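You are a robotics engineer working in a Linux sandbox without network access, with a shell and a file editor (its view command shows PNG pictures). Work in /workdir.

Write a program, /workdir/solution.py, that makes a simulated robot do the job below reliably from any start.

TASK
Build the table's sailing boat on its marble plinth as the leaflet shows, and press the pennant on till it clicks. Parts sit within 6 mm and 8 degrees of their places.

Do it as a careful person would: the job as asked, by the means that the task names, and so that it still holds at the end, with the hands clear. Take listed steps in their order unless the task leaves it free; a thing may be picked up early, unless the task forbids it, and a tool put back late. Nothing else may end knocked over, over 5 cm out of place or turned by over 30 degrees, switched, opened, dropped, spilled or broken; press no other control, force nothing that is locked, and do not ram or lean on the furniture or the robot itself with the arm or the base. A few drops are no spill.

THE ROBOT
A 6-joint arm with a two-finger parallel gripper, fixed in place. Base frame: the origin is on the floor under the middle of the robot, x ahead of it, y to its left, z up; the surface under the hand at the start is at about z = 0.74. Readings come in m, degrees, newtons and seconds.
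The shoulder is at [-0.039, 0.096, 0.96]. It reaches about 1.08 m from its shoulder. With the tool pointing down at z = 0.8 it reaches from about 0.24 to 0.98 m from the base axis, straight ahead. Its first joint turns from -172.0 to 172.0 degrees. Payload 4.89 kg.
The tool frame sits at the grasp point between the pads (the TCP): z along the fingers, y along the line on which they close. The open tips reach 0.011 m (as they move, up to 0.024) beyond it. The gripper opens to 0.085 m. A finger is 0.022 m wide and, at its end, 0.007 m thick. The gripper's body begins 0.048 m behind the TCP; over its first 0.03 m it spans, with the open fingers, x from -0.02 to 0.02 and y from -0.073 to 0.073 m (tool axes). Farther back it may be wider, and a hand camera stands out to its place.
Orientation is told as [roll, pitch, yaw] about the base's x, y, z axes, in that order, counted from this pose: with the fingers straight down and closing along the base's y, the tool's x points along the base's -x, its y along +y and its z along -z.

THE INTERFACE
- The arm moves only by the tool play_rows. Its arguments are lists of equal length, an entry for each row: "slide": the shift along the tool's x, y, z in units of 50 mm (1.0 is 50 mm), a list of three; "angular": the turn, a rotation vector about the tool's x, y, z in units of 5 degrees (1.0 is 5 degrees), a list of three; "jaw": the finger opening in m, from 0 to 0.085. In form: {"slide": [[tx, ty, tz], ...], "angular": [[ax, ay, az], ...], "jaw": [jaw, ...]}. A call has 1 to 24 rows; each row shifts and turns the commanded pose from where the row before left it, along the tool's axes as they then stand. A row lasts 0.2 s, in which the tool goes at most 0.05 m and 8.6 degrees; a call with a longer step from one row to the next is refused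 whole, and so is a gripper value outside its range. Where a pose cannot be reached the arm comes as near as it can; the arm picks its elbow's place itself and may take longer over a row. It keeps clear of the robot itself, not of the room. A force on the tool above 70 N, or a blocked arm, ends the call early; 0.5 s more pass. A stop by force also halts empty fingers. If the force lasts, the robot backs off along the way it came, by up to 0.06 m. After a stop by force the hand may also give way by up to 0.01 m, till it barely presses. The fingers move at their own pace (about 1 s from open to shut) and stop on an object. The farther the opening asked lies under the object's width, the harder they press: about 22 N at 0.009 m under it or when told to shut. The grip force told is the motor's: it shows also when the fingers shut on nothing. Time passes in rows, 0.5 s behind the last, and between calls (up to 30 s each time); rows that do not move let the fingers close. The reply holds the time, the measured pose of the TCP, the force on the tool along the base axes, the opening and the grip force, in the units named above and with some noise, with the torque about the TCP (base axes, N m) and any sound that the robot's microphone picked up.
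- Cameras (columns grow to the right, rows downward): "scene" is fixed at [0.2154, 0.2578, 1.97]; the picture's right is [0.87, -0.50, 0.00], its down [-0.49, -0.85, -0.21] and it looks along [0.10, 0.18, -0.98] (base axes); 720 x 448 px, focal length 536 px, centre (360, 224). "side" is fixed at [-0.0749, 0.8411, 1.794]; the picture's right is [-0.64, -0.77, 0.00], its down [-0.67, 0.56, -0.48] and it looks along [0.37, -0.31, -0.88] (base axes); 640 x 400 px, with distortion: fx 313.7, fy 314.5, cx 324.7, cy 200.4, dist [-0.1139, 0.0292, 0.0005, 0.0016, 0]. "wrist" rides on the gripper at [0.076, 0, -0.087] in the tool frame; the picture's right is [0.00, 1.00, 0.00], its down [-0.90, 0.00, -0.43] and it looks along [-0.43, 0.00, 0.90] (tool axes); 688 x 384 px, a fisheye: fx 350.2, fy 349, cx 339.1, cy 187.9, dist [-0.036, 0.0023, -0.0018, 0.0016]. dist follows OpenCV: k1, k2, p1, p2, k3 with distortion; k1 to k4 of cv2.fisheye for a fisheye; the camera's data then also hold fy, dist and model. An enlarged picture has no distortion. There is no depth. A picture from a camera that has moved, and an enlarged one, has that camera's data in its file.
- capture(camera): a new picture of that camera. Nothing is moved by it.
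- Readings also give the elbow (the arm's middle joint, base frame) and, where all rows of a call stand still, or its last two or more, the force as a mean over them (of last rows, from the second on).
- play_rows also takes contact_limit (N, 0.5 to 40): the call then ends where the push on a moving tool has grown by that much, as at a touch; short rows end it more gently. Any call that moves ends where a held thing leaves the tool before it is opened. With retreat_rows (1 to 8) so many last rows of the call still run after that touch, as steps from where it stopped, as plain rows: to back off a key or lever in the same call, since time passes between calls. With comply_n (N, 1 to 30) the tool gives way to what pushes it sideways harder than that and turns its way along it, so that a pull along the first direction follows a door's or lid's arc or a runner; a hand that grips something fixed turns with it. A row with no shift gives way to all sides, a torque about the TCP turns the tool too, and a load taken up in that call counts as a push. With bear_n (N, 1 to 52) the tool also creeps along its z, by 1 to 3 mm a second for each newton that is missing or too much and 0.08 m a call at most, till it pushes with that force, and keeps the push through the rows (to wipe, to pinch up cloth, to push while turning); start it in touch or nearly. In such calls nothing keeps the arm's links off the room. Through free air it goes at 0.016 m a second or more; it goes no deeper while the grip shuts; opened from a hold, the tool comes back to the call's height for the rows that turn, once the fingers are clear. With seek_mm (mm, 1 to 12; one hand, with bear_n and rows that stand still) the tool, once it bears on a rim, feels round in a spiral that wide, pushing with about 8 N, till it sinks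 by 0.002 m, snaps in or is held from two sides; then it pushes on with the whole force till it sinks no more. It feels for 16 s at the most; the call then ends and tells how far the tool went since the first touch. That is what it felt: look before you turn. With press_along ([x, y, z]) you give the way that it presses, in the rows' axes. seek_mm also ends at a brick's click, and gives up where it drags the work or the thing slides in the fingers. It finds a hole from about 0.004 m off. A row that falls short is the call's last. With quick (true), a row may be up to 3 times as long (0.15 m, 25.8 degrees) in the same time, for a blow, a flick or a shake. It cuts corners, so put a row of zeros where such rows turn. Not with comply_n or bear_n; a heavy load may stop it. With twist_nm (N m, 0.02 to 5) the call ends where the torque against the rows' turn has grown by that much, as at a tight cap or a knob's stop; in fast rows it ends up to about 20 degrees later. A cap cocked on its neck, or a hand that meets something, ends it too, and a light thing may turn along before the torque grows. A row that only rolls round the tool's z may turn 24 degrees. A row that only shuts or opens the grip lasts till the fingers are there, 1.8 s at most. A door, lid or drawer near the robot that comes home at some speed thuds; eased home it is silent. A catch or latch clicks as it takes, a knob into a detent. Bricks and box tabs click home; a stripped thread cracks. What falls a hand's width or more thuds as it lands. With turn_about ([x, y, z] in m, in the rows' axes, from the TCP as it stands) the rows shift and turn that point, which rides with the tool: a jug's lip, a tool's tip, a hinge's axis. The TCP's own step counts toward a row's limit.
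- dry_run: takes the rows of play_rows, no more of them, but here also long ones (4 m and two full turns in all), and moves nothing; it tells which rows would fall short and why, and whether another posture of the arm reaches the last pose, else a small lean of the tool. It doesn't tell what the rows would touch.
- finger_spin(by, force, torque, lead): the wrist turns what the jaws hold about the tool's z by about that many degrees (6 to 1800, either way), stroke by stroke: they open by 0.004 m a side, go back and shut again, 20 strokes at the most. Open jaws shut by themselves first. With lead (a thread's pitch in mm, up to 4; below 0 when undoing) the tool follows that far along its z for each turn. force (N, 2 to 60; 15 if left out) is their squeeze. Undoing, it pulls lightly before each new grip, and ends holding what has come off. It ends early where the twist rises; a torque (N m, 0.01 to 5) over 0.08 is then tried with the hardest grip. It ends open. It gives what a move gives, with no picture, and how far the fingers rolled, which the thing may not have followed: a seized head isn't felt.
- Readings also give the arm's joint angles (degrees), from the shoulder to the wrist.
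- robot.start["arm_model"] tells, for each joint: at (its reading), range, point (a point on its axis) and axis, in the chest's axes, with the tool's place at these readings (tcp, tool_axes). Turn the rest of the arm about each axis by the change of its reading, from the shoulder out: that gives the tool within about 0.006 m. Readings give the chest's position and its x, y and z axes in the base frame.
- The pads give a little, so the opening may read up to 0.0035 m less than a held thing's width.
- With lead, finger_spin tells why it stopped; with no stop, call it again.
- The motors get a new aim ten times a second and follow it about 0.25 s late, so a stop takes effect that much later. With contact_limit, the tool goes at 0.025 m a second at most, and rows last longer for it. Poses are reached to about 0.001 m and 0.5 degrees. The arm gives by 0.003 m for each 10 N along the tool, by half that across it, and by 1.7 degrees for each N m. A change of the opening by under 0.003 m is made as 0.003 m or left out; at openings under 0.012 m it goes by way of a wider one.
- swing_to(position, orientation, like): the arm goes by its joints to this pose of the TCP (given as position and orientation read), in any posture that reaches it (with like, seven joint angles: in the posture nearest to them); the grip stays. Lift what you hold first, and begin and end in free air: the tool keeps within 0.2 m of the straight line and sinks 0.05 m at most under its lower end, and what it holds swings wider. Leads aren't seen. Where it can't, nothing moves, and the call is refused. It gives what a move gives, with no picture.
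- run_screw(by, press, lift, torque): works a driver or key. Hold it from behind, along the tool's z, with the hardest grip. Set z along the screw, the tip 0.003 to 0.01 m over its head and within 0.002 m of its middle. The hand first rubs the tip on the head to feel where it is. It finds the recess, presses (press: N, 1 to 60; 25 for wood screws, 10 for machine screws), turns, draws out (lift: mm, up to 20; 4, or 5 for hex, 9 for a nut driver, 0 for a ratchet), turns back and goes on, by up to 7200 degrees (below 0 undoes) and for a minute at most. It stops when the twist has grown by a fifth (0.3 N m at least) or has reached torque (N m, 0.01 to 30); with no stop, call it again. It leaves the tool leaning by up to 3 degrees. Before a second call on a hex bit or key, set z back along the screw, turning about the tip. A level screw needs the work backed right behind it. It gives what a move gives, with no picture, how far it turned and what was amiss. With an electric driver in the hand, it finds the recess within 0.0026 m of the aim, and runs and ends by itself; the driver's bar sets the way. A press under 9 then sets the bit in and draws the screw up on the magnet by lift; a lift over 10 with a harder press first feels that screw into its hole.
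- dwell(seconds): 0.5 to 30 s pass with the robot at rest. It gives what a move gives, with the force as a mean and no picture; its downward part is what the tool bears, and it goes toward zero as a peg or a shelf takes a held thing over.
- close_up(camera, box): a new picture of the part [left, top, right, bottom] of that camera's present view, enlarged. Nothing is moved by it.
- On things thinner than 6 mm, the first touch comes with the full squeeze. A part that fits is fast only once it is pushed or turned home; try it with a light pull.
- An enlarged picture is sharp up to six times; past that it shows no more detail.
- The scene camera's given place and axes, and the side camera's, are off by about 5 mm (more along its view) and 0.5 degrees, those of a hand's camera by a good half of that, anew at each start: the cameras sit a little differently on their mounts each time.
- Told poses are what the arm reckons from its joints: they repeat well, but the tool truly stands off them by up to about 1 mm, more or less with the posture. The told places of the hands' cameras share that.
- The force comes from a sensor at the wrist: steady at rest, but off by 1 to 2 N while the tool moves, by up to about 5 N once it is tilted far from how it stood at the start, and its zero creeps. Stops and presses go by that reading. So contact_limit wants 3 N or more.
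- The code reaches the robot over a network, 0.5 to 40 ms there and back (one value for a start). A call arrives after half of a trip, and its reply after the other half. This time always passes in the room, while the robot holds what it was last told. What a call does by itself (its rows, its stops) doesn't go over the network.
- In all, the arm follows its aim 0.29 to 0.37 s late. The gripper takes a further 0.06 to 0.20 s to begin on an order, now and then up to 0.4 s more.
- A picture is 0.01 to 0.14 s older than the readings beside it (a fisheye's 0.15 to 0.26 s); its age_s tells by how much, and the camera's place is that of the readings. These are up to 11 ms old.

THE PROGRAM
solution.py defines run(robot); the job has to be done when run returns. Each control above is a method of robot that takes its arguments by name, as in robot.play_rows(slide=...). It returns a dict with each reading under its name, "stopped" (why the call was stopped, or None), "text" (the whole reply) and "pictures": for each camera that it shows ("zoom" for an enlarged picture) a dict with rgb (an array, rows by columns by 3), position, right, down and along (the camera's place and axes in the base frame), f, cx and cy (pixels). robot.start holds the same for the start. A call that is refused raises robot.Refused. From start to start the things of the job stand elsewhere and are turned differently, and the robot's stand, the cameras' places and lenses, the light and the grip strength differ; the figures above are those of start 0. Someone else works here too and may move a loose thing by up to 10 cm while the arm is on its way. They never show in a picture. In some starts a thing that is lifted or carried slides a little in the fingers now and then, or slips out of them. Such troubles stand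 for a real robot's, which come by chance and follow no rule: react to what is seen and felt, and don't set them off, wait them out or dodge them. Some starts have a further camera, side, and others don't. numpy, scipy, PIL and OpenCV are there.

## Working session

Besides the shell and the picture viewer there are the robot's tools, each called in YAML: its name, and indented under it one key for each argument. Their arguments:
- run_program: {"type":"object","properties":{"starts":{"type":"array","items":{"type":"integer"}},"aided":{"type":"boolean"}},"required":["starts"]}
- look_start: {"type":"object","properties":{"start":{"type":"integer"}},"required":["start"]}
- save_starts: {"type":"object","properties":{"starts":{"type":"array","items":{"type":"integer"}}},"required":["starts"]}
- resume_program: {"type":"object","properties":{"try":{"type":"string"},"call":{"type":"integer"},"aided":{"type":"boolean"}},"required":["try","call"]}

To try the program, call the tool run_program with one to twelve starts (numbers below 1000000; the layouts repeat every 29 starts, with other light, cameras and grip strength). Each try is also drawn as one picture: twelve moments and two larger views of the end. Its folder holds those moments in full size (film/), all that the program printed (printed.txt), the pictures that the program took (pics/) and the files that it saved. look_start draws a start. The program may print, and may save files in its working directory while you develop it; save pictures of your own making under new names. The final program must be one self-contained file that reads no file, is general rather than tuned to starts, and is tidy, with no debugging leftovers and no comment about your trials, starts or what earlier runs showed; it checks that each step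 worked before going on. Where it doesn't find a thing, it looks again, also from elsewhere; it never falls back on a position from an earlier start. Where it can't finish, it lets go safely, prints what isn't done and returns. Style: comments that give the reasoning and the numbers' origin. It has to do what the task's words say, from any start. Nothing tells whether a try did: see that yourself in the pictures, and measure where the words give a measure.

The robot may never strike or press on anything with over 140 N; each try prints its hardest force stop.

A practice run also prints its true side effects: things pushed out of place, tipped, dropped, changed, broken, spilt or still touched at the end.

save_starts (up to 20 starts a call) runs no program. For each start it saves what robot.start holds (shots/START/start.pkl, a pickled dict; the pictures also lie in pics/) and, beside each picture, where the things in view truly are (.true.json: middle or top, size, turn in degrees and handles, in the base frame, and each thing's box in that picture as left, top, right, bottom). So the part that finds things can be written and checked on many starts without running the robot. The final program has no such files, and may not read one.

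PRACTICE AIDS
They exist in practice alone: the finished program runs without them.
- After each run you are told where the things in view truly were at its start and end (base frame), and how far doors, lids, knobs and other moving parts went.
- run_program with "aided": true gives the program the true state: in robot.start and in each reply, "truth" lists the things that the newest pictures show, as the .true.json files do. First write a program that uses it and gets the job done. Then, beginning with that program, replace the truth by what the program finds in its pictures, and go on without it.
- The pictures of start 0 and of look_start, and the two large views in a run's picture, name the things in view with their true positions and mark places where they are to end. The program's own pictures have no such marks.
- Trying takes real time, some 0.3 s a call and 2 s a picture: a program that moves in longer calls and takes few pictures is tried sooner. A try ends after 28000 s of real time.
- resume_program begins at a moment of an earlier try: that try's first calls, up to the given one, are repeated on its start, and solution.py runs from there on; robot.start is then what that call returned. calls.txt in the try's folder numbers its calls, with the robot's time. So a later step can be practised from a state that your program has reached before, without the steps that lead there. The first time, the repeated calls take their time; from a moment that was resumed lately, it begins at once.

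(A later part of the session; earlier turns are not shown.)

```bash
cd /workdir && wc -l src/*.py && cat src/25_parts.py && cat src/65_holds.py
```

```text
    27 src/00_head.py
    78 src/10_geometry.py
   144 src/20_shapes.py
   115 src/25_parts.py
    25 src/30_hand.py
    93 src/32_arm_model.py
   342 src/40_fit.py
   184 src/45_search.py
   164 src/50_room.py
   151 src/55_arm.py
   138 src/60_world.py
   310 src/65_holds.py
   207 src/70_eyes.py
   302 src/75_scout.py
   382 src/80_builder.py
  2662 total
# --------------------------------------------------------------------------- the kit
# All sizes were measured in close-ups of the hand's camera. A part's frame has x toward the bow
# and z up; its origin lies on the axis of its tenon or hole, at the level that it is seated on.

TABLE = 0.74
HOLE = 8.6                # square holes; the 8 mm tenons have chamfers of 0.9 mm
TENON = 22.0              # how deep a tenon goes in
DECK_HOLES = {"rudder": -145, "mizzen": -100, "wheel": -68, "main sail": 16, "jib": 112}
SPARE_X = {"sail block": -50, "fittings block": -71}      # each block has one empty hole
DECK_HALF_WIDTHS = (20.0, 22.6, 24.7, 26.45, 27.75, 28.6, 29.0, 29.05, 28.8, 28.2, 27.05, 25.2,
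                    22.5, 18.95, 14.4, 8.8, 2.0)          # every 20 mm from stern to bow


def tenon(top):
    return np.vstack([box((-4, 4), (-4, 4), (top, 1.5 - TENON)),
                      box((-3.1, 3.1), (-3.1, 3.1), (-TENON,))]), "wood"


def plinth_solids():
    solids = [(rounded_box((-120, 120), (-50, 50), (0, 20), 1.5), "marble"),
              (box((-35, 35), (-50.4, -50), (3, 17)), "brass")]         # the name plate
    for x, radius in ((-50, 5.5), (50, 4.0)):       # the thick peg is the one toward the stern
        solids += [(lathe([(20, 13), (30, 13)], x), "brass"),
                   (lathe([(30, radius), (43, radius), (46, radius - 1.85)], x), "brass")]
    return solids


def hull_solids():
    def waterline(z, length, width):
        return np.array([(x * length, side * half * width, z) for side in (-1, 1)
                         for x, half in zip(range(-160, 161, 20), DECK_HALF_WIDTHS)])
    lines = [waterline(0, 1, 1), waterline(-0.3, 1, 1), waterline(-26.4, 0.93, 0.94),
             waterline(-46, 0.75, 0.63)]
    solids = [(np.vstack(lines[k:k + 2]), paint)
              for k, paint in enumerate(("wood", "white", "navy"))]
    solids += [(square_hole(x, 0, 0, HOLE), "hole") for x in DECK_HOLES.values()]
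    return solids + [(lathe([(0, 4), (8.5, 4), (12, 2.3)], -28), "brass"),      # the cabin's peg
                     (lathe([(0, 6), (12.5, 6), (16, 4)], 70), "brass")]        # the bollard


def wheel_solids():
    hub = np.array([-8.0, 0.0, 23.5])
    solids = [tenon(0), (rounded_box((-6, 6), (-6, 6), (0, 27.4), 0.9), "brass")]
    solids += [(piece[:, [2, 0, 1]] + hub, "wood") for piece in ring_pieces(12.55, 1.83, 16, 8)]
    for angle in np.arange(4) * np.pi / 4:
        spoke = 17 * np.array([0, np.cos(angle), np.sin(angle)])
        solids.append((rod(hub - spoke, hub + spoke, 1.13, 6), "wood"))
    return solids


def mast_solids(foot, top, boom, tack, clew, head, paint):
    """A round mast on a square tenon, with a boom (x, z, radius) and a triangular sail."""
    boom_end, boom_z, boom_radius = boom
    return [tenon(foot), (lathe([(foot, 5.47), (top, 5.47)]), "wood"),
            (rod((-4.5, 0, boom_z), (boom_end, 0, boom_z), boom_radius), "wood"),
            (plate([(-5.2, tack), (clew, tack), (-5.2, head)], 2.5), paint)]


def block_solids(spare_x):
    return [(box((-85, 85), (-60, 60), (0, 30)), "pine"),
            (square_hole(spare_x, -35, 30, HOLE), "hole")]


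SOLIDS = {
    "plinth": plinth_solids(),
    "hull": hull_solids(),
    "cabin": [(box((-62, 16), (-18, 18), (0, 20)), "blue"), (round_hole(-44, -0.05, 4.4), "hole")]
    + [(square_hole(0, 0, z, 10.3), "hole") for z in (20, -0.05)],
    "lifebuoy": [(piece + (0, 0, 5.3), "white" if k // 3 % 2 else "red")
                 for k, piece in enumerate(ring_pieces(12.75, 5.3, 24, 14))],
    "wheel": wheel_solids(),
    "rudder": [tenon(-0.4), (rounded_box((-34, 8), (-6, 6), (-0.4, 15), 1.4), "wood"),
               (plate([(-20, -0.4), (-34, -0.4), (-45.9, -28), (-20, -28)], 4.2), "navy")],
    "mizzen": mast_solids(22.8, 115.0, (-63.9, 34.0, 2.9), 37.3, -60.4, 110.3, "blue"),
    "jib": [tenon(28), (rod((20.5, 0, 24.3), (-78.2, 0, 141.7), 2.07), "wood"),
            (plate([(18.6, 24.4), (-73.8, 28.1), (-77.9, 140.5)], 2.4), "orange")],
    "main sail": mast_solids(41.1, 165.0, (-99.9, 50.1, 2.9), 53.4, -96.6, 160.7, "white")
    + [(lathe([(165, 3.2), (176.3, 3.2), (178, 2.1)]), "brass")],
    "pennant": [(lathe([(0, 7.5), (18.7, 7.5), (22, 5.45)]), "brass"),
                (round_hole(0, -0.05, 3.5), "hole"),
                (plate([(-7, 3.2), (-7, 19.6), (-41, 11.85)], 2.0), "red")],
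    "sail block": block_solids(SPARE_X["sail block"]),
    "fittings block": block_solids(SPARE_X["fittings block"])
    + [(lathe([(30, 3), (38.5, 3), (40, 2.1)], 60) - (0, 35, 0), "pine")],      # the pennant's pin
    "leaflet": [(np.vstack([box((-210, 210), (-97, 50), (0,)), box((-210, 210), (53,), (265,)),
                            box((-130, 130), (97,), (0,))]), "white")],
}
SHAPES = {name: Shape(solids) for name, solids in SOLIDS.items()}


def both_sides(x, y, z):
    return [(x, y, z), (x, -y, z)]


# The ways in which a thing can lie, as its direction that then points down: the faces of its
# convex hull that have the centre of mass over them. The most usual one comes first.
BOTTOM, TOP = (0, 0, -1), (0, 0, 1)
DOWN_SIDES = {
    "hull": [BOTTOM, *both_sides(0.02, 0.91, -0.41), *both_sides(0.03, 1, -0.07)],
    "cabin": [BOTTOM, TOP, *both_sides(0, 1, 0)],
    "wheel": [(1, 0, 0), (-0.985, 0, -0.17), *both_sides(0.66, 0.75, 0),
              *both_sides(0.14, 0.96, -0.25)],
    "rudder": [*both_sides(0, 1, 0), (0.25, 0, -0.97), TOP, (0.98, 0, -0.18)],
    "mizzen": both_sides(-0.04, 1, 0),
    "jib": both_sides(-0.027, 1, 0),
    "main sail": both_sides(-0.026, 1, 0),
    "pennant": [BOTTOM, TOP, *both_sides(-0.156, 0.988, 0)],
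}
RESTS = {name: [shape.resting(side) for side in DOWN_SIDES.get(name, [BOTTOM])]
         for name, shape in SHAPES.items()}
# Half turns after which only the holes, or the pennant's chamfer, tell the difference.
TWINS = {name: [pose(SHAPES[name].middle) @ turn(axis, 180) @ pose(-SHAPES[name].middle)
                for axis in axes] for name, axes in (("cabin", "xyz"), ("pennant", "x"))}


# --------------------------------------------------------------------------- choosing holds

ALONG, ACROSS = (1, 0, 0), (0, 1, 0)


def round_pinches(middle, axis, angles, width, cost=0.0):
    """Pinches on something round, turned about its axis from the one across the boat."""
    return [(middle, turn(axis, angle)[:3, 1], width, cost + abs(angle) / 150) for angle in angles]


def mast_pinches(z, cost=0.0):
    return round_pinches((0, 0, z), "z", (0, -15, 15, -35, 35), 11, cost)


def neck_pinches(*heights):
    """Pinches on a square tenon, near either of its sides: these reach a sail that lies flat."""
    return [((0, y, z), ALONG, 8, 1) for y in (-2.5, 2.5) for z in heights]


def flag_pinch(yaw):
    """A pinch from the flag's tip to the far side of the pennant's cap."""
    closing = turn("z", yaw)[:3, 0]
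    return (0, 0, 11.5) - 16.5 * closing, closing, 48, 1


# Where a part can be pinched: the middle between the pads (mm), the line on which they close,
# the width there (mm), and a cost that puts the firmest pinches first. The dear ones serve to
# fetch a part out of a tight spot, or to stand it up again if it has fallen.
PINCHES = {
    "hull": [((x, 0, -7), ACROSS, 58, abs(x) / 40) for x in (0, -20, 20)]
    + [((-28, 0, 6), ALONG, 8, 2), ((-10, 0, -23), UP, 46, 1)],
    "cabin": [((x, 0, 12), ACROSS, 36, abs(x + 23) / 60) for x in (-23, -45, 0)]
    + [((-23, 0, 10), ALONG, 78, 1), ((-23, 0, 10), UP, 20, 1)],
    "lifebuoy": [((0, 0, 5.3), turn("z", yaw)[:3, 1], 36, 0) for yaw in range(0, 180, 15)],
    # The wheel rolls off single spokes, so each pad takes two.
    "wheel": round_pinches((-8, 0, 23.5), "x", (-22.5, 22.5, -67.5, 67.5), 32.3, 0.2)
    + [((-1.9, 0, 21), ALONG, 15.8, 0), ((0, 0, -12), ACROSS, 8, 1), ((-4, 0, 9.2), UP, 62.5, 2)]
    + [((1.5, 0, z), ACROSS, 12, 0.5) for z in (6, 22)],
    "rudder": [((-13, 0, 7.3), ALONG, 42, 0.1), ((-13, 0, 7.3), UP, 15.4, 1)]
    + [((x, 0, 7.3), ACROSS, 12, 0) for x in (-13, 0)],
    "mizzen": mast_pinches(102) + mast_pinches(85, 0.1) + neck_pinches(9, 13),
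    "jib": [((0, 0, 22), ACROSS, 8, 0), ((-22, 0, 75), ACROSS, 4.2, 1)] + neck_pinches(10, 14),
    "main sail": mast_pinches(157) + mast_pinches(135, 0.1) + neck_pinches(20, 28),
    "pennant": round_pinches((0, 0, 11), "z", (0, -15, 15, -35, 35), 15)
    + [flag_pinch(-9), flag_pinch(9), ((0, 0, 11), UP, 22, 1)],
}
APPROACH = 0.05       # the hand comes in along its own axis over this distance
SHOVE = 0.05          # how far a part is pushed when no hold reaches it
EXTRA_LEG = 2.0       # the cost of setting a part down and taking it anew


@lru_cache(maxsize=None)
def all_holds(name):
    """Every pinch at every lean and depth: tool poses in the part's frame, widths and costs."""
    tools, widths, costs = [], [], []
    for middle, closing, width, cost in PINCHES[name]:
        tip = finger_reach(width / 1000)
        for lean, flip in product(range(0, 360, 10), (0, 180)):
            frame = pose(np.array(middle) / 1000) @ tipping(ACROSS, closing)
            frame = frame @ turn("y", lean) @ turn("z", flip)
            for aside, depth in product((0, -4, 4, -7, 7), (2, 4, 7, 11, 15)):
                tools.append(frame @ pose((aside / 1000, 0, depth / 1000 - tip)))
                widths.append(width / 1000)
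                costs.append(cost + 1.5 / depth + 1.5 / (11 - abs(aside)))     # off the pad's edges
    return np.array(tools), np.array(widths), np.array(costs)


def openings(width):
    """The usual opening round a part, and a narrow one. Under 0.012 m the jaws make a detour."""
    return [min(OPEN, max(width + 2 * side, 0.014)) for side in (0.006, 0.003)]


@lru_cache(maxsize=None)
def fits_in_hand(name, index):
    """Whether both pads and nothing else meet the part, in the hold and on the way into it."""
    tools, widths, _ = all_holds(name)
    back, width = inverse(tools[index]), widths[index]
    points = apply(back, SHAPES[name].cloud)
    if hand_gap(points, width + 0.003) < 0.0009 or any(
            hand_gap(points + (0, 0, way), openings(width)[1]) < 0.002 for way in (0.015, 0.03)):
        return False
    # A pad that lands 1.5 mm off must not press on a sail either: that would jam the tenon.
    x, y, z = apply(back, SHAPES[name].fine_cloud).T
    inside = np.minimum(0.011 - np.abs(x), 0.019 - np.abs(z - finger_reach(width) + 0.019))
    if np.any(np.abs(np.abs(y[inside > -0.0015]) - width / 2 - 0.01) < 0.0095):
        return False
    gripped = y[(inside > 0.0015) & (np.abs(y) < width / 2 + 0.001)]
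    return len(gripped) > 0 and np.ptp(gripped) > width - 0.0025


def tenon_in_sight(name, hold, width):
    """The share of the tenon's tip that the hand's camera sees in a hold."""
    tip = box((-4, 4), (-4, 4), (1.5 - TENON,)) / 1000
    bodies = [(SHAPES[name], np.eye(4)), (hand_shape(round(width * 1000)), hold)]
    return in_sight(apply(hold, CAMERA[:3, 3]), tip, bodies)


def pushed(points, spot, shift):
    """Where the points of a thing on the table are, at five stages of a push on one spot.

    Friction resists turning about as inertia would, so the thing turns as in a blow.
    """
    stages, step = [], shift / 5
    for _ in range(5):
        arms = (points - points.mean(0))[:, :2]
        x, y, _ = spot - points.mean(0)
        swing = (x * step[1] - y * step[0]) / (np.sum(arms ** 2) / len(arms) + x ** 2 + y ** 2)
        points = apply(pose(spot + step) @ turn("z", np.degrees(swing)), points - spot)
        spot = spot + step
        stages.append(points)
    return stages


class Planner:
    """Finds the hold, and if need be the stops on the way, that bring a part to its seat."""

    def __init__(self, world, name, failed=()):
        self.world, self.name = world, name
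        self.tools, self.widths, self.costs = all_holds(name)
        for hold in failed:       # holds like one that has failed are tried last
            alike = np.linalg.norm(self.tools[:, :3] - hold[:3], axis=1) < (0.4, 0.4, 0.4, 0.012)
            self.costs = self.costs + 0.8 * alike.all(1)
        self.room = Room(world.bodies([name]))
        self.rough_costs, self.visits = {}, {}

    def support(self, berth):
        """The height of the flat that the part stands on; a masthead has none."""
        place = self.world.place_of(berth)
        if berth.carrier == "main sail":
            return TABLE
        if self.name in WITH_TENON and berth.entry:
            return place[2, 3]
        return apply(place, SHAPES[self.name].corners)[:, 2].min()

    def tip_height(self, berth, holds, width):
        """How far the fingertips stay above that flat, in one hold or in many."""
        heights = box_heights(self.world.place_of(berth) @ holds, width)
        return heights[..., :TIP_BOXES].min(-1) - self.support(berth)

    def drop(self, berth):
        """How far short of its seat a part may be let go: once a tenon is well in, it slides on."""
        return 0.008 if self.name in WITH_TENON and berth.entry else 0.0

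    def rough(self, berth, drop=0.0):
        """For all holds at a berth: a cost for the lean, and for the fingertips' want of room."""
        if (berth, drop) not in self.rough_costs:
            tools = self.world.place_of(berth) @ self.tools
            lean = np.degrees(np.arccos(np.clip(-tools[:, 2, 2], -1, 1)))
            height = np.zeros(len(tools))
            for width in np.unique(self.widths):
                same = self.widths == width
                height[same] = np.where(box_heights(tools[same], width).min(1) < TABLE - drop, -1,
                                        self.tip_height(berth, self.tools[same], width))
            cost = 0.5 * (lean / 45) ** 2 + (lean > 63) + np.where(
                height > 0.0014, (0.0008 / np.maximum(height, 1e-4)) ** 2, 1.5 - height / 0.005)
            possible = (lean < 82) & (height > 0.0014 - drop)
            self.rough_costs[berth, drop] = np.where(possible, cost, np.inf)
        return self.rough_costs[berth, drop]

    def visit(self, berth, hold, width):
        """The least gap as the hand comes to a berth and leaves it, and the opening to use."""
        tool = self.world.place_of(berth) @ hold
        backed = [joints_for(tool @ pose((0, 0, -back))) for back in (0, 0.015, 0.03, APPROACH)]
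        raised = [joints_for(shifted(tool, k * (berth.entry + 0.02) * UP)) for k in (0.5, 1)]
        if any(joints is None for joints in backed + raised):
            return -1.0, None
        if np.ptp([joints[5] for joints in backed + raised]) > 90:      # the wrist would unwind
            return -1.0, None
        support = self.support(berth)

        def least(postures, jaw):
            return min(self.room.gap(joints, jaw, support=support) for joints in postures)

        carried = least(raised, width)
        if carried < 0.001:
            return carried, None
        wide, narrow = openings(width)
        gap = min(carried, least(backed, wide))
        if gap < 0.004:
            other = min(carried, least(backed, narrow))
            if other > gap + 0.001:
                return other, narrow
        return gap, wide

    def tightness(self, berth, index):
        """A cost for the gaps that a hold leaves at a berth."""
        if (berth, index) not in self.visits:
            gap, _ = self.visit(berth, self.tools[index], self.widths[index])
            self.visits[berth, index] = 0.5 * (0.005 / gap) ** 2 if gap > 0.0018 else np.inf
        return self.visits[berth, index]

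    def leg(self, source, target, bound=np.inf):
        """The cheapest hold that serves at both berths, as (cost, index), if it beats the bound."""
        rough = self.costs + self.rough(source) + self.rough(target, self.drop(target))
        best = bound, None
        for index in np.argsort(rough):
            cost = rough[index]
            if cost >= best[0] - 0.1:         # a gain this small is not worth looking for
                break
            if not fits_in_hand(self.name, index):
                continue
            if self.name in WITH_TENON and target.entry:
                seen = tenon_in_sight(self.name, self.tools[index], self.widths[index])
                cost += 3 * max(0, 0.5 - seen)
            for berth in (target, source):
                if cost < best[0]:
                    cost += self.tightness(berth, index)
            if cost < best[0]:
                best = cost, index
        return best

    def fallback(self, hold, width):
        """The best berth that a part can be put in with the hold that the hand has on it now."""
        for berths in (STEPS[self.name], self.holes(), self.table_berths()):
            usable = [berth for berth in berths if self.serves(berth, hold, width)]
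            if usable:
                return max(usable, key=lambda berth: -(self.world.place_of(berth) @ hold)[2, 2])
        return None

    def serves(self, berth, hold, width):
        """Whether a hold will do at a berth; a part may fall 2 mm."""
        return (self.tip_height(berth, hold, width) > -0.002 - self.drop(berth)
                and self.visit(berth, hold, width)[0] > 0.001)

    def takes_part(self, berth):
        """Whether the part has room at a berth; the rudder's blade has to hang beside the block."""
        cloud = SHAPES[self.name].cloud
        hanging = apply(berth.offset, cloud[(cloud[:, 2] < -0.002) & (cloud[:, 0] < -0.006)])
        over_block = np.all(np.abs(hanging[:, :2]) < SHAPES[berth.carrier].high[:2] + 0.002, axis=1)
        standing = apply(self.world.place_of(berth), cloud[cloud[:, 2] > 0.006])
        return not over_block.any() and self.room.tree.query(standing)[0].min() > 0.004

    def holes(self):
        """The places on the blocks where the part can be set down for a while."""
        return ([berth for berth in spare_berths(self.name) if self.takes_part(berth)]
                + (PENNANT_PROPS if self.name == "pennant" else []))

    def table_berths(self):
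        """The ways in which the part can be laid down on a free spot."""
        spot = pose(self.world.free_spot(self.name))
        return [Berth(None, spot @ turn("z", yaw) @ rest)
                for rest in RESTS[self.name] for yaw in range(0, 360, 45)]

    def route(self, source):
        """The first leg of the best way from a berth to the seat: (hold, berth), or None."""
        best = np.inf, None, None
        reached = {goal: 0.0 for goal in STEPS[self.name]}      # berths, and the cost from each on
        stops = None
        for _ in range(4):
            for berth, onward in sorted(reached.items(), key=itemgetter(1)):
                cost, index = self.leg(source, berth, best[0] - onward)
                if index is not None:
                    best = cost + onward, index, berth
            if best[0] < min(reached.values()) + EXTRA_LEG + 1.5:
                break
            stops = self.holes() + self.table_berths() if stops is None else stops
            further = {}
            for stop in stops:
                extra = EXTRA_LEG + (0 if stop.carrier else 1)      # a hole holds it more surely
                least = best[0] - extra - 0.5
                for berth, onward in reached.items():
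                    cost, index = self.leg(stop, berth, least - onward)
                    if index is not None:
                        least = cost + onward
                        further[stop] = least + extra
            reached, stops = further, [stop for stop in stops if stop not in further]
            if not reached:
                break
        return None if best[1] is None else best[1:]

    def pushes(self):
        """The pushes that take a loose part to more open table: (cost, start and heading) pairs."""
        points = apply(self.world.places[self.name], SHAPES[self.name].cloud)
        points = some(points[points[:, 2] > points[:, 2].min() + 0.003], 300)
        for yaw in range(0, 360, 20):
            frame = pose(points.mean(0)) @ turn("z", yaw)
            ahead, aside, _ = apply(inverse(frame), points).T
            for lane in np.arange(aside.min() + 0.005, aside.max(), 0.012):
                tip = frame @ pose((ahead[np.abs(aside - lane) < 0.011].min(), lane, 0))
                stages = pushed(points, tip[:3, 3], SHOVE * tip[:3, 0])
                gaps = self.room.tree.query(stages, distance_upper_bound=0.08)[0]
                if np.min(gaps[1:]) > 0.002 and self.world.on_cloth(stages[-1].mean(0)) > 0.05:
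                    yield abs(lane) / 10 - np.minimum(gaps[-1], 0.08).mean(), tip

    def shove(self, earlier):
        """How to push a loose part with shut fingers, unlike some earlier pushes: (tool, shift)."""
        whole, support = Room(self.world.bodies()), self.support(self.world.berth_now(self.name))
        attitudes = list(product((0, -30, 30, -55, 55), (0, -25, 25, -50), range(0, 360, 90)))
        options = []
        for cost, tip in self.pushes():
            for roll, lean, spin in attitudes:
                tool = tip @ turn("x", 180 + roll) @ turn("y", lean) @ turn("z", spin)
                tool = shifted(tool @ pose((0, 0, -finger_reach(0))), -0.016 * tip[:3, 0])
                tool = shifted(tool, (support + 0.003 - box_heights(tool, 0).min()) * UP)
                tried = sum(np.linalg.norm((tool - other)[:3, 3]) < 0.02 for other in earlier)
                options.append((cost + (abs(roll) + abs(lean)) / 6000 + 0.03 * tried,
                                (tool, (SHOVE + 0.005) * tip[:3, 0])))

        def blocked(option):
            tool, shift = option
            checks = [(whole, tool @ pose((0, 0, -back))) for back in (0, 0.02, APPROACH)]
            checks += [(self.room, shifted(tool, share * shift)) for share in (0.3, 0.6, 1)]
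            checks += [(self.room, shifted(tool, 0.8 * shift) @ pose((0, 0, -APPROACH)))]
            free = all((joints := joints_for(one)) is not None
                       and room.gap(joints, 0, support=support) > 0.002 for room, one in checks)
            return 0 if free else np.inf

        return cheapest(options, blocked)
```

```bash
cd /workdir && cat src/80_builder.py
```

```text
# --------------------------------------------------------------------------- building

BACK = pose((0, 0, -APPROACH))
PADS = pose((0, 0, 0.012))        # about where the pads bear on a part, in the tool frame
ROLLING = ("lifebuoy", "mizzen", "main sail", "pennant")
HOVER = 0.01                      # how far a part stays over its peg or hole till it is lowered
# Where to try, in mm, if a part lands on the rim. A chamfer takes up about 1.2 mm.
NUDGES = [[(0, 0, 0), *[radius * turn("z", yaw)[:3, 0] for yaw in range(first, 360, step)]]
          for radius, first, step in ((1.3, 0, 90), (1.5, 45, 90), (2.6, 0, 45))]


class Builder:
    """Takes the parts and puts them in their places, looking before and after each move."""

    def __init__(self, robot):
        self.arm, self.world = Arm(robot), World()
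        self.eyes = Eyes(self.arm, self.world)
        self.scout = Scout(self.eyes)
        self.target = None        # the berth that the held part is going to
        self.pinch = None         # the hold in which it was picked
        self.unladen = None       # the force on the tool just before a grip
        self.failed_holds = {name: [] for name in STEPS}
        self.shoves = []          # the tool's poses at the start of each push so far

    def carry_to(self, tool):
        self.arm.go(Room(self.world.bodies()), tool)

    def pick(self, name):
        """Takes a part in a hold that suits its next berth, and lifts it clear."""
        arm, world = self.arm, self.world
        if world.family(name) != [name]:
            raise Hopeless(f"the {name} is out of place, with other parts on it")
        planner, source = Planner(world, name, self.failed_holds[name]), world.berth_now(name)
        route = planner.route(source)
        if route is None:
            self.shove(name, planner)
            raise Trouble(f"no hold reached the {name} where it lay")
        index, self.target = route
        hold, width = planner.tools[index], planner.widths[index]
        opening = planner.visit(source, hold, width)[1]
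        self.failed_holds[name].append(hold)
        arm.go(Room(world.bodies()), source.offset @ hold @ BACK, opening)

        # Someone may have moved the part while the arm was on its way.
        picture = self.eyes.close_up(apply(source.offset, SHAPES[name].cloud))
        if self.scout.refit(name, [picture]).doubt > MUCH_DOUBT:
            self.scout.relocate(name)
            raise Trouble(f"the {name} was not as it had been seen")
        source = world.berth_now(name)
        if not Planner(world, name).serves(source, hold, width):
            raise Trouble(f"the {name} needs another hold")

        mishap = self.grasp(source.offset @ hold, width) or self.lift(name, source.entry + 0.02)
        if mishap:
            self.let_go(opening)
            self.scout.relocate(name)
            raise Trouble(f"{mishap} at the {name}")
        self.failed_holds[name].pop()
        arm.part, arm.hold, self.pinch = name, hold, hold
        world.forget(name)

    def shove(self, name, planner):
        """Pushes a part out of a tight spot, and looks how it lies then."""
        arm, world = self.arm, self.world
        plan = None if world.berths[name] else planner.shove(self.shoves)
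        if plan:
            tool, shift = plan
            self.shoves.append(tool)
            arm.go(Room(world.bodies()), tool @ BACK, 0)
            if not arm.straight(tool, 0.003, contact_limit=4):
                arm.slide(shift, 0.003, contact_limit=5)
                world.set(name, shifted(world.places[name], (arm.tool - tool)[:3, 3] * 0.8))
                arm.slide(-0.2 * shift)
            arm.straight(arm.aim @ BACK, 0.008)
        self.scout.relocate(name)

    def grasp(self, tool, width):
        """Brings the fingers round a part, ready to stop at a touch. Returns any mishap."""
        arm = self.arm
        arm.reach(tool @ BACK, 0.02, 0.001)
        stopped = (arm.straight(tool @ pose((0, 0, -0.012)), 0.005, contact_limit=5)
                   or arm.straight(tool, 0.002, contact_limit=5))
        if not stopped:
            arm.reach(tool)
        elif difference(arm.tool, tool)[0] < 0.003:       # the tips have brushed the table
            arm.slide(0.001 * UP)
        else:
            return "the fingers met something"
        self.unladen = arm.feel()
        arm.grip(0)
        return "the grip failed" if abs(arm.width - width) > 0.0045 else None     # pads give 3.5 mm

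    def lift(self, name, height):
        """Lifts what is gripped, and weighs it on the way. Returns any mishap."""
        # The hull weighs 2.4 N and the other parts under 0.6 N. A tenon that jams would take its
        # block along, which takes 2.5 N to tip.
        arm, most = self.arm, 2.1 if self.world.berths[name] and name != "hull" else 4.5
        down, width = arm.aim, arm.width
        for rise in (0.008, height):
            stopped = arm.straight(shifted(down, rise * UP), 0.004)
            if arm.width < max(EMPTY, width - 0.005):
                return "the fingers slipped off"
            if stopped or (self.unladen - arm.feel())[2] > most:
                arm.straight(down, 0.002, contact_limit=8)
                return "something stuck"
        return None

    def let_go(self, opening):
        """Opens the fingers and draws them back along the way that they came."""
        self.arm.grip(opening)
        self.arm.part = None
        self.arm.straight(self.arm.aim @ BACK, 0.008)

    def squared_hold(self):
        """The hold without the tilts and shifts that flat pads do not allow: these are errors."""
        pinch, hold = self.pinch, self.arm.hold
        if self.arm.part in ROLLING:
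            roll = heading(hold @ turn("z", 90)) - heading(pinch @ turn("z", 90))
            pinch = turn("z", roll) @ pinch
        slide = as_step(inverse(pinch @ PADS) @ hold @ PADS) * (1, 0, 1, 0, 1, 0)
        return pinch @ PADS @ nudge(slide) @ inverse(PADS)

    def fit_in_hand(self, pictures, spread, width, slides=(np.eye(4),)):
        """Fits the held part, starting from its hold with each of some slides between the pads."""
        arm, name, pads = self.arm, self.arm.part, self.arm.tool @ PADS

        def fits(places):
            for place in places:
                yield fit(pictures, SHAPES[name], place, spread, self.world.bodies(), width, pads)

        square = inverse(self.squared_hold() @ PADS)
        first, *others = [pads @ slide @ square for slide in slides]
        best = best_of(fits([first, arm.held_place, *others]), 0.5)
        # A round part rolls between the pads, and a fit may then take one face of its thin sail or
        # flag for the other.
        rolled = [best.place @ turn("z", side * roll)
                  for roll in (3, 7, 13, 22, 35) for side in (-1, 1)]
        return best_of(chain([best], fits(rolled if name in ROLLING else [])), 0.5)

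    def hover_pose(self):
        seated = self.world.place_of(self.target) @ self.arm.hold
        return shifted(seated, (self.target.entry + HOVER) * UP)

    def take_aim(self, most_doubt):
        """Looks at the part and its berth in one picture, so that the arm's errors cancel.

        Returns whether both are about as they were thought to be.
        """
        arm, world, carrier = self.arm, self.world, self.target.carrier
        mouth = apply(world.place_of(self.target), SHAPES[arm.part].cloud)
        if carrier:
            points = apply(world.places[carrier], SHAPES[carrier].cloud)
            mouth = points[cKDTree(mouth).query(points)[0] < 0.008]
        picture = self.eyes.view_berth(self.hover_pose(), mouth, carrier)

        # As the pads close, a part may turn a little between them, and a round one may roll.
        held = self.fit_in_hand([picture], spreads((1, 0.5, 1), (3, 1.5, 5)), 0.004)
        pads = arm.tool @ PADS
        x, _, z, _, swing, _ = as_step(inverse(pads) @ held.place @ inverse(arm.held_place) @ pads)
        if held.doubt > most_doubt or np.hypot(x, z) > 0.0018 or abs(np.degrees(swing)) > 2.5:
            return False
        arm.hold = inverse(held.place) @ arm.tool
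        if not carrier:
            return True

        place, rocks = world.places[carrier], carrier in WITH_TENON
        spread = spreads(1.5, 0.7 if rocks else (0.05, 0.05, 0.2))
        others = [*world.bodies([carrier]), *arm.carried(arm.tool)]
        seen = fit([picture], SHAPES[carrier], place, spread, others, 0.005,
                   place if rocks else None)
        if seen.support < GOOD_FIT and seen.doubt > most_doubt + 0.25:
            self.scout.relocate(carrier)
            return False
        world.set(carrier, seen.place)
        return True

    def study(self):
        """Finds how the part has slid in the fingers, and a berth that suits the new hold."""
        arm = self.arm
        slides = [pose((x, 0, z)) @ turn("y", swing)
                  for swing in (0, -8, 8, -18, 18, -32, 32, -55, 55)
                  for x, z in ((0, 0), (0, 0.008), (-0.008, 0.003), (0.008, 0.003))]
        spread = spreads((4, 0.5, 4), (3, 6, 6))
        for _ in range(3):
            best = self.fit_in_hand(self.eyes.view_held(), spread, 0.008, slides)
            if best.sound:
                break
        else:
            return False
        arm.hold = inverse(best.place) @ arm.tool
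        planner = Planner(self.world, arm.part)
        if not planner.serves(self.target, arm.hold, arm.width):
            self.target = planner.fallback(arm.hold, arm.width)
        return self.target is not None

    def lower(self, nudges):
        """Lowers the part by feel. Returns whether it is down; if not, it is drawn out again."""
        arm, berth = self.arm, self.target
        place = self.world.place_of(berth)
        spare = Planner(self.world, arm.part).tip_height(berth, arm.hold, arm.width)
        # It goes a little past its place, to be sure of touching; 2 N on the stern rock the hull.
        lowest = max(-0.002 if berth.carrier else -0.004, 0.0007 - spare)
        stages = [(place, berth.entry, lowest)]
        if berth in STEPS["main sail"]:       # the cabin's hole may lie 2 mm off the deck's
            cabin, deck = pose(self.world.places["cabin"][:3, 3], place[:3, :3]), TENON / 1000
            stages = [(cabin, berth.entry, deck + 0.004), (place, deck, lowest)]
        self.carry_to(self.hover_pose())
        if all(self.enter(*stage, nudges) for stage in stages):
            return True
        height = (arm.tool - place @ arm.hold)[:3, 3] @ place[:3, 2]
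        arm.slide((berth.entry + HOVER - height) * place[:3, 2], 0.002)
        return False

    def enter(self, place, rim, lowest, nudges):
        """Takes the held part past a rim and down to `lowest`; both are heights over its place."""
        arm = self.arm
        axis, seated = place[:3, 2] if rim else UP, place @ arm.hold
        foot = apply(inverse(arm.hold), SHAPES[arm.part].low * UP)

        def height():
            return (arm.tool - seated)[:3, 3] @ axis

        for aside in nudges:
            above = place[:3, :3] @ aside / 1000 + (rim + 0.003) * axis
            arm.reach(shifted(seated, above), 0.004, point=foot)
            # A stop comes 0.25 s late, so 1 mm rows add some 3 N to the limit. The second,
            # firmer push lets a chamfer bend the arm the rest of the way aside.
            for limit in (4, 7):
                arm.slide((lowest - height()) * axis, 0.001, contact_limit=limit)
                arm.check_held()
                if height() < max(lowest, 0) + 0.002 or not rim:
                    return True
            if height() < rim - 0.004:        # in the hole: either nearly down, or askew
                return height() < min(0.007, rim / 3)
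            arm.slide((rim + 0.003 - height()) * axis, 0.002)
        return False

    def put(self):
        """Brings the held part to its berth, or to another if it has slid far in the fingers."""
        self.arm.check_held()
        patterns = list(NUDGES)
        for attempt in range(7):
            if not patterns or (attempt > 0 and not self.study()):
                break
            # A part that has just been studied is trusted more: the hand may see little of it.
            most_doubt = 0.5 + 0.1 * attempt if attempt else 0.35
            if self.take_aim(most_doubt) and self.lower(patterns.pop(0)):
                return self.release()
        return self.lay_down()

    def release(self):
        """Lets go of a part at its berth, and looks how it has come to stand."""
        arm, name = self.arm, self.arm.part
        opening = Planner(self.world, name).visit(self.target, arm.hold, arm.width)[1]
        self.let_go(opening or openings(arm.width)[1])
        self.world.settle(name, self.target)
        self.scout.confirm(name)

    def lay_down(self):
        """Lays a part whose hold is unknown or useless on a free spot, by feel.

        The hand leans so that the part has least to fall: a mast that topples jumps far.
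        """
        arm, name, room = self.arm, self.arm.part, Room(self.world.bodies())
        spot, opening, load = self.world.free_spot(name), OPEN, arm.load
        depth = 0.02 + SHAPES[name].radius / 2        # the part may hang lower than is thought
        options = []
        for yaw, lean in product(range(0, 360, 30), (0, -30, 30, -55, 55)):
            tool = turn("z", yaw) @ turn("y", 180 + lean)
            points = apply(tool, load)
            fall = points[:, 2].mean() - min(points[:, 2].min(), box_heights(tool, 0).min() - 0.003)
            options.append((20 * fall, shifted(tool, spot - points.mean(0) + (fall + depth) * UP)))

        def blocked(tool, _):
            joints = joints_for(shifted(tool, -depth * UP))
            return 0 if joints is not None and room.gap(joints, OPEN) > 0.002 else np.inf

        try:
            self.eyes.move(options, blocked, 0.012)
        except Trouble:
            if not arm.part:
                raise
            # It is hemmed in where it was picked, so it goes back there.
            spot, opening = self.world.ground(arm.held_place[:3, 3]), openings(arm.width)[1]
            depth = box_heights(arm.aim, arm.width).min() - TABLE - 0.002
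        arm.slide(-depth * UP, 0.002, contact_limit=3.5)
        self.let_go(opening)
        if not self.scout.identify(name, pose(spot) @ RESTS[name][0]):
            self.world.forget(name)

    def build(self, name):
        """Does one step of the leaflet, looking again and trying anew when something goes wrong."""
        setbacks = 0      # how often the part has been held up since it was picked
        for _ in range(16):
            try:
                if setbacks > 1 and self.arm.part:
                    self.lay_down()
                if not self.arm.part and name not in self.world.places:
                    self.scout.find(name)
                if self.world.seated(name):
                    return
                self.scout.refresh()
                if not self.arm.part:
                    setbacks = 0
                    self.pick(name)
                self.put()
            except Trouble as trouble:
                setbacks += 1
                print(f"Trying again, as {trouble}.")
        raise Hopeless(f"the {name} would not go in its place")

    def check(self, name, *tolerances):
        """Looks at an earlier step's part again, and puts it right if it has been disturbed."""
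        self.scout.confirm(name)
        if not self.world.seated(name, *tolerances):
            self.build(name)

    def press_pennant(self):
        """Pushes the pennant with the shut fingertips. Returns whether it has clicked."""
        arm = self.arm
        top = self.world.places["pennant"] @ pose((0, 0, SHAPES["pennant"].high[2]))
        above = top @ turn("x", 180) @ pose((0, 0, -0.02 - finger_reach(0)))
        options = [(0, above @ turn("z", yaw)) for yaw in range(0, 360, 30)]
        self.eyes.move(options, lambda *_: 0, 0.003)
        arm.grip(0)
        start, free = arm.aim, arm.feel()
        arm.straight(start @ pose((0, 0, 0.028)), 0.001, contact_limit=4)
        # Each step adds about 4 N, and push fits go home under 30 N at most.
        for _ in range(16):
            if arm.clicked or (arm.feel() - free)[2] > 34:
                break
            arm.straight(arm.aim @ pose((0, 0, 0.0015)), 0.001)
        arm.straight(start, 0.003)
        return arm.clicked

    def survey(self):
        for aside in 2 * self.eyes.aside_poses():
            try:
                return self.scout.survey(aside)
            except Trouble as trouble:
                print(f"Looking again, as {trouble}.")
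        raise Hopeless("the kit cannot be made out")

    def work(self):
        self.survey()
        for name in STEPS:
            if name == "jib":         # once it stands, the hand cannot get at these any more
                self.check("cabin")
                self.check("lifebuoy")
            if name == "main sail":       # its mast must find the cabin's hole; it then lines it up
                self.check("cabin", 0.006, 8)
            self.arm.clicked = False
            self.build(name)
        for _ in range(3):
            if self.arm.clicked or self.press_pennant():
                break
            self.check("pennant")
        else:
            raise Hopeless("the pennant does not click")
        for name in STEPS:        # the finished boat is only touched if a part is near the limits
            self.check(name, 0.005, 7)

    def retire(self):
        """Lays down whatever is still held, and takes the hand away from the boat."""
        try:
            if self.arm.part:
                self.lay_down()
            floor = TABLE if len(self.world.places) > len(STEPS) else SKY
            self.arm.go(Room(self.world.bodies(), floor), self.eyes.aside_poses()[0])
        except (Trouble, self.arm.robot.Refused) as reason:
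            print(f"The arm stays where it is, as {reason}.")


def run(robot):
    builder = Builder(robot)
    try:
        builder.work()
        print("The boat is built, and its pennant has clicked.")
    except Exception as reason:       # whatever has gone wrong, the hand has to let go safely
        missing = [name for name in STEPS if not builder.world.seated(name)]
        print(f"Not done, as {reason}. Not in place: {', '.join(missing) or 'nothing'}.")
    builder.retire()
```

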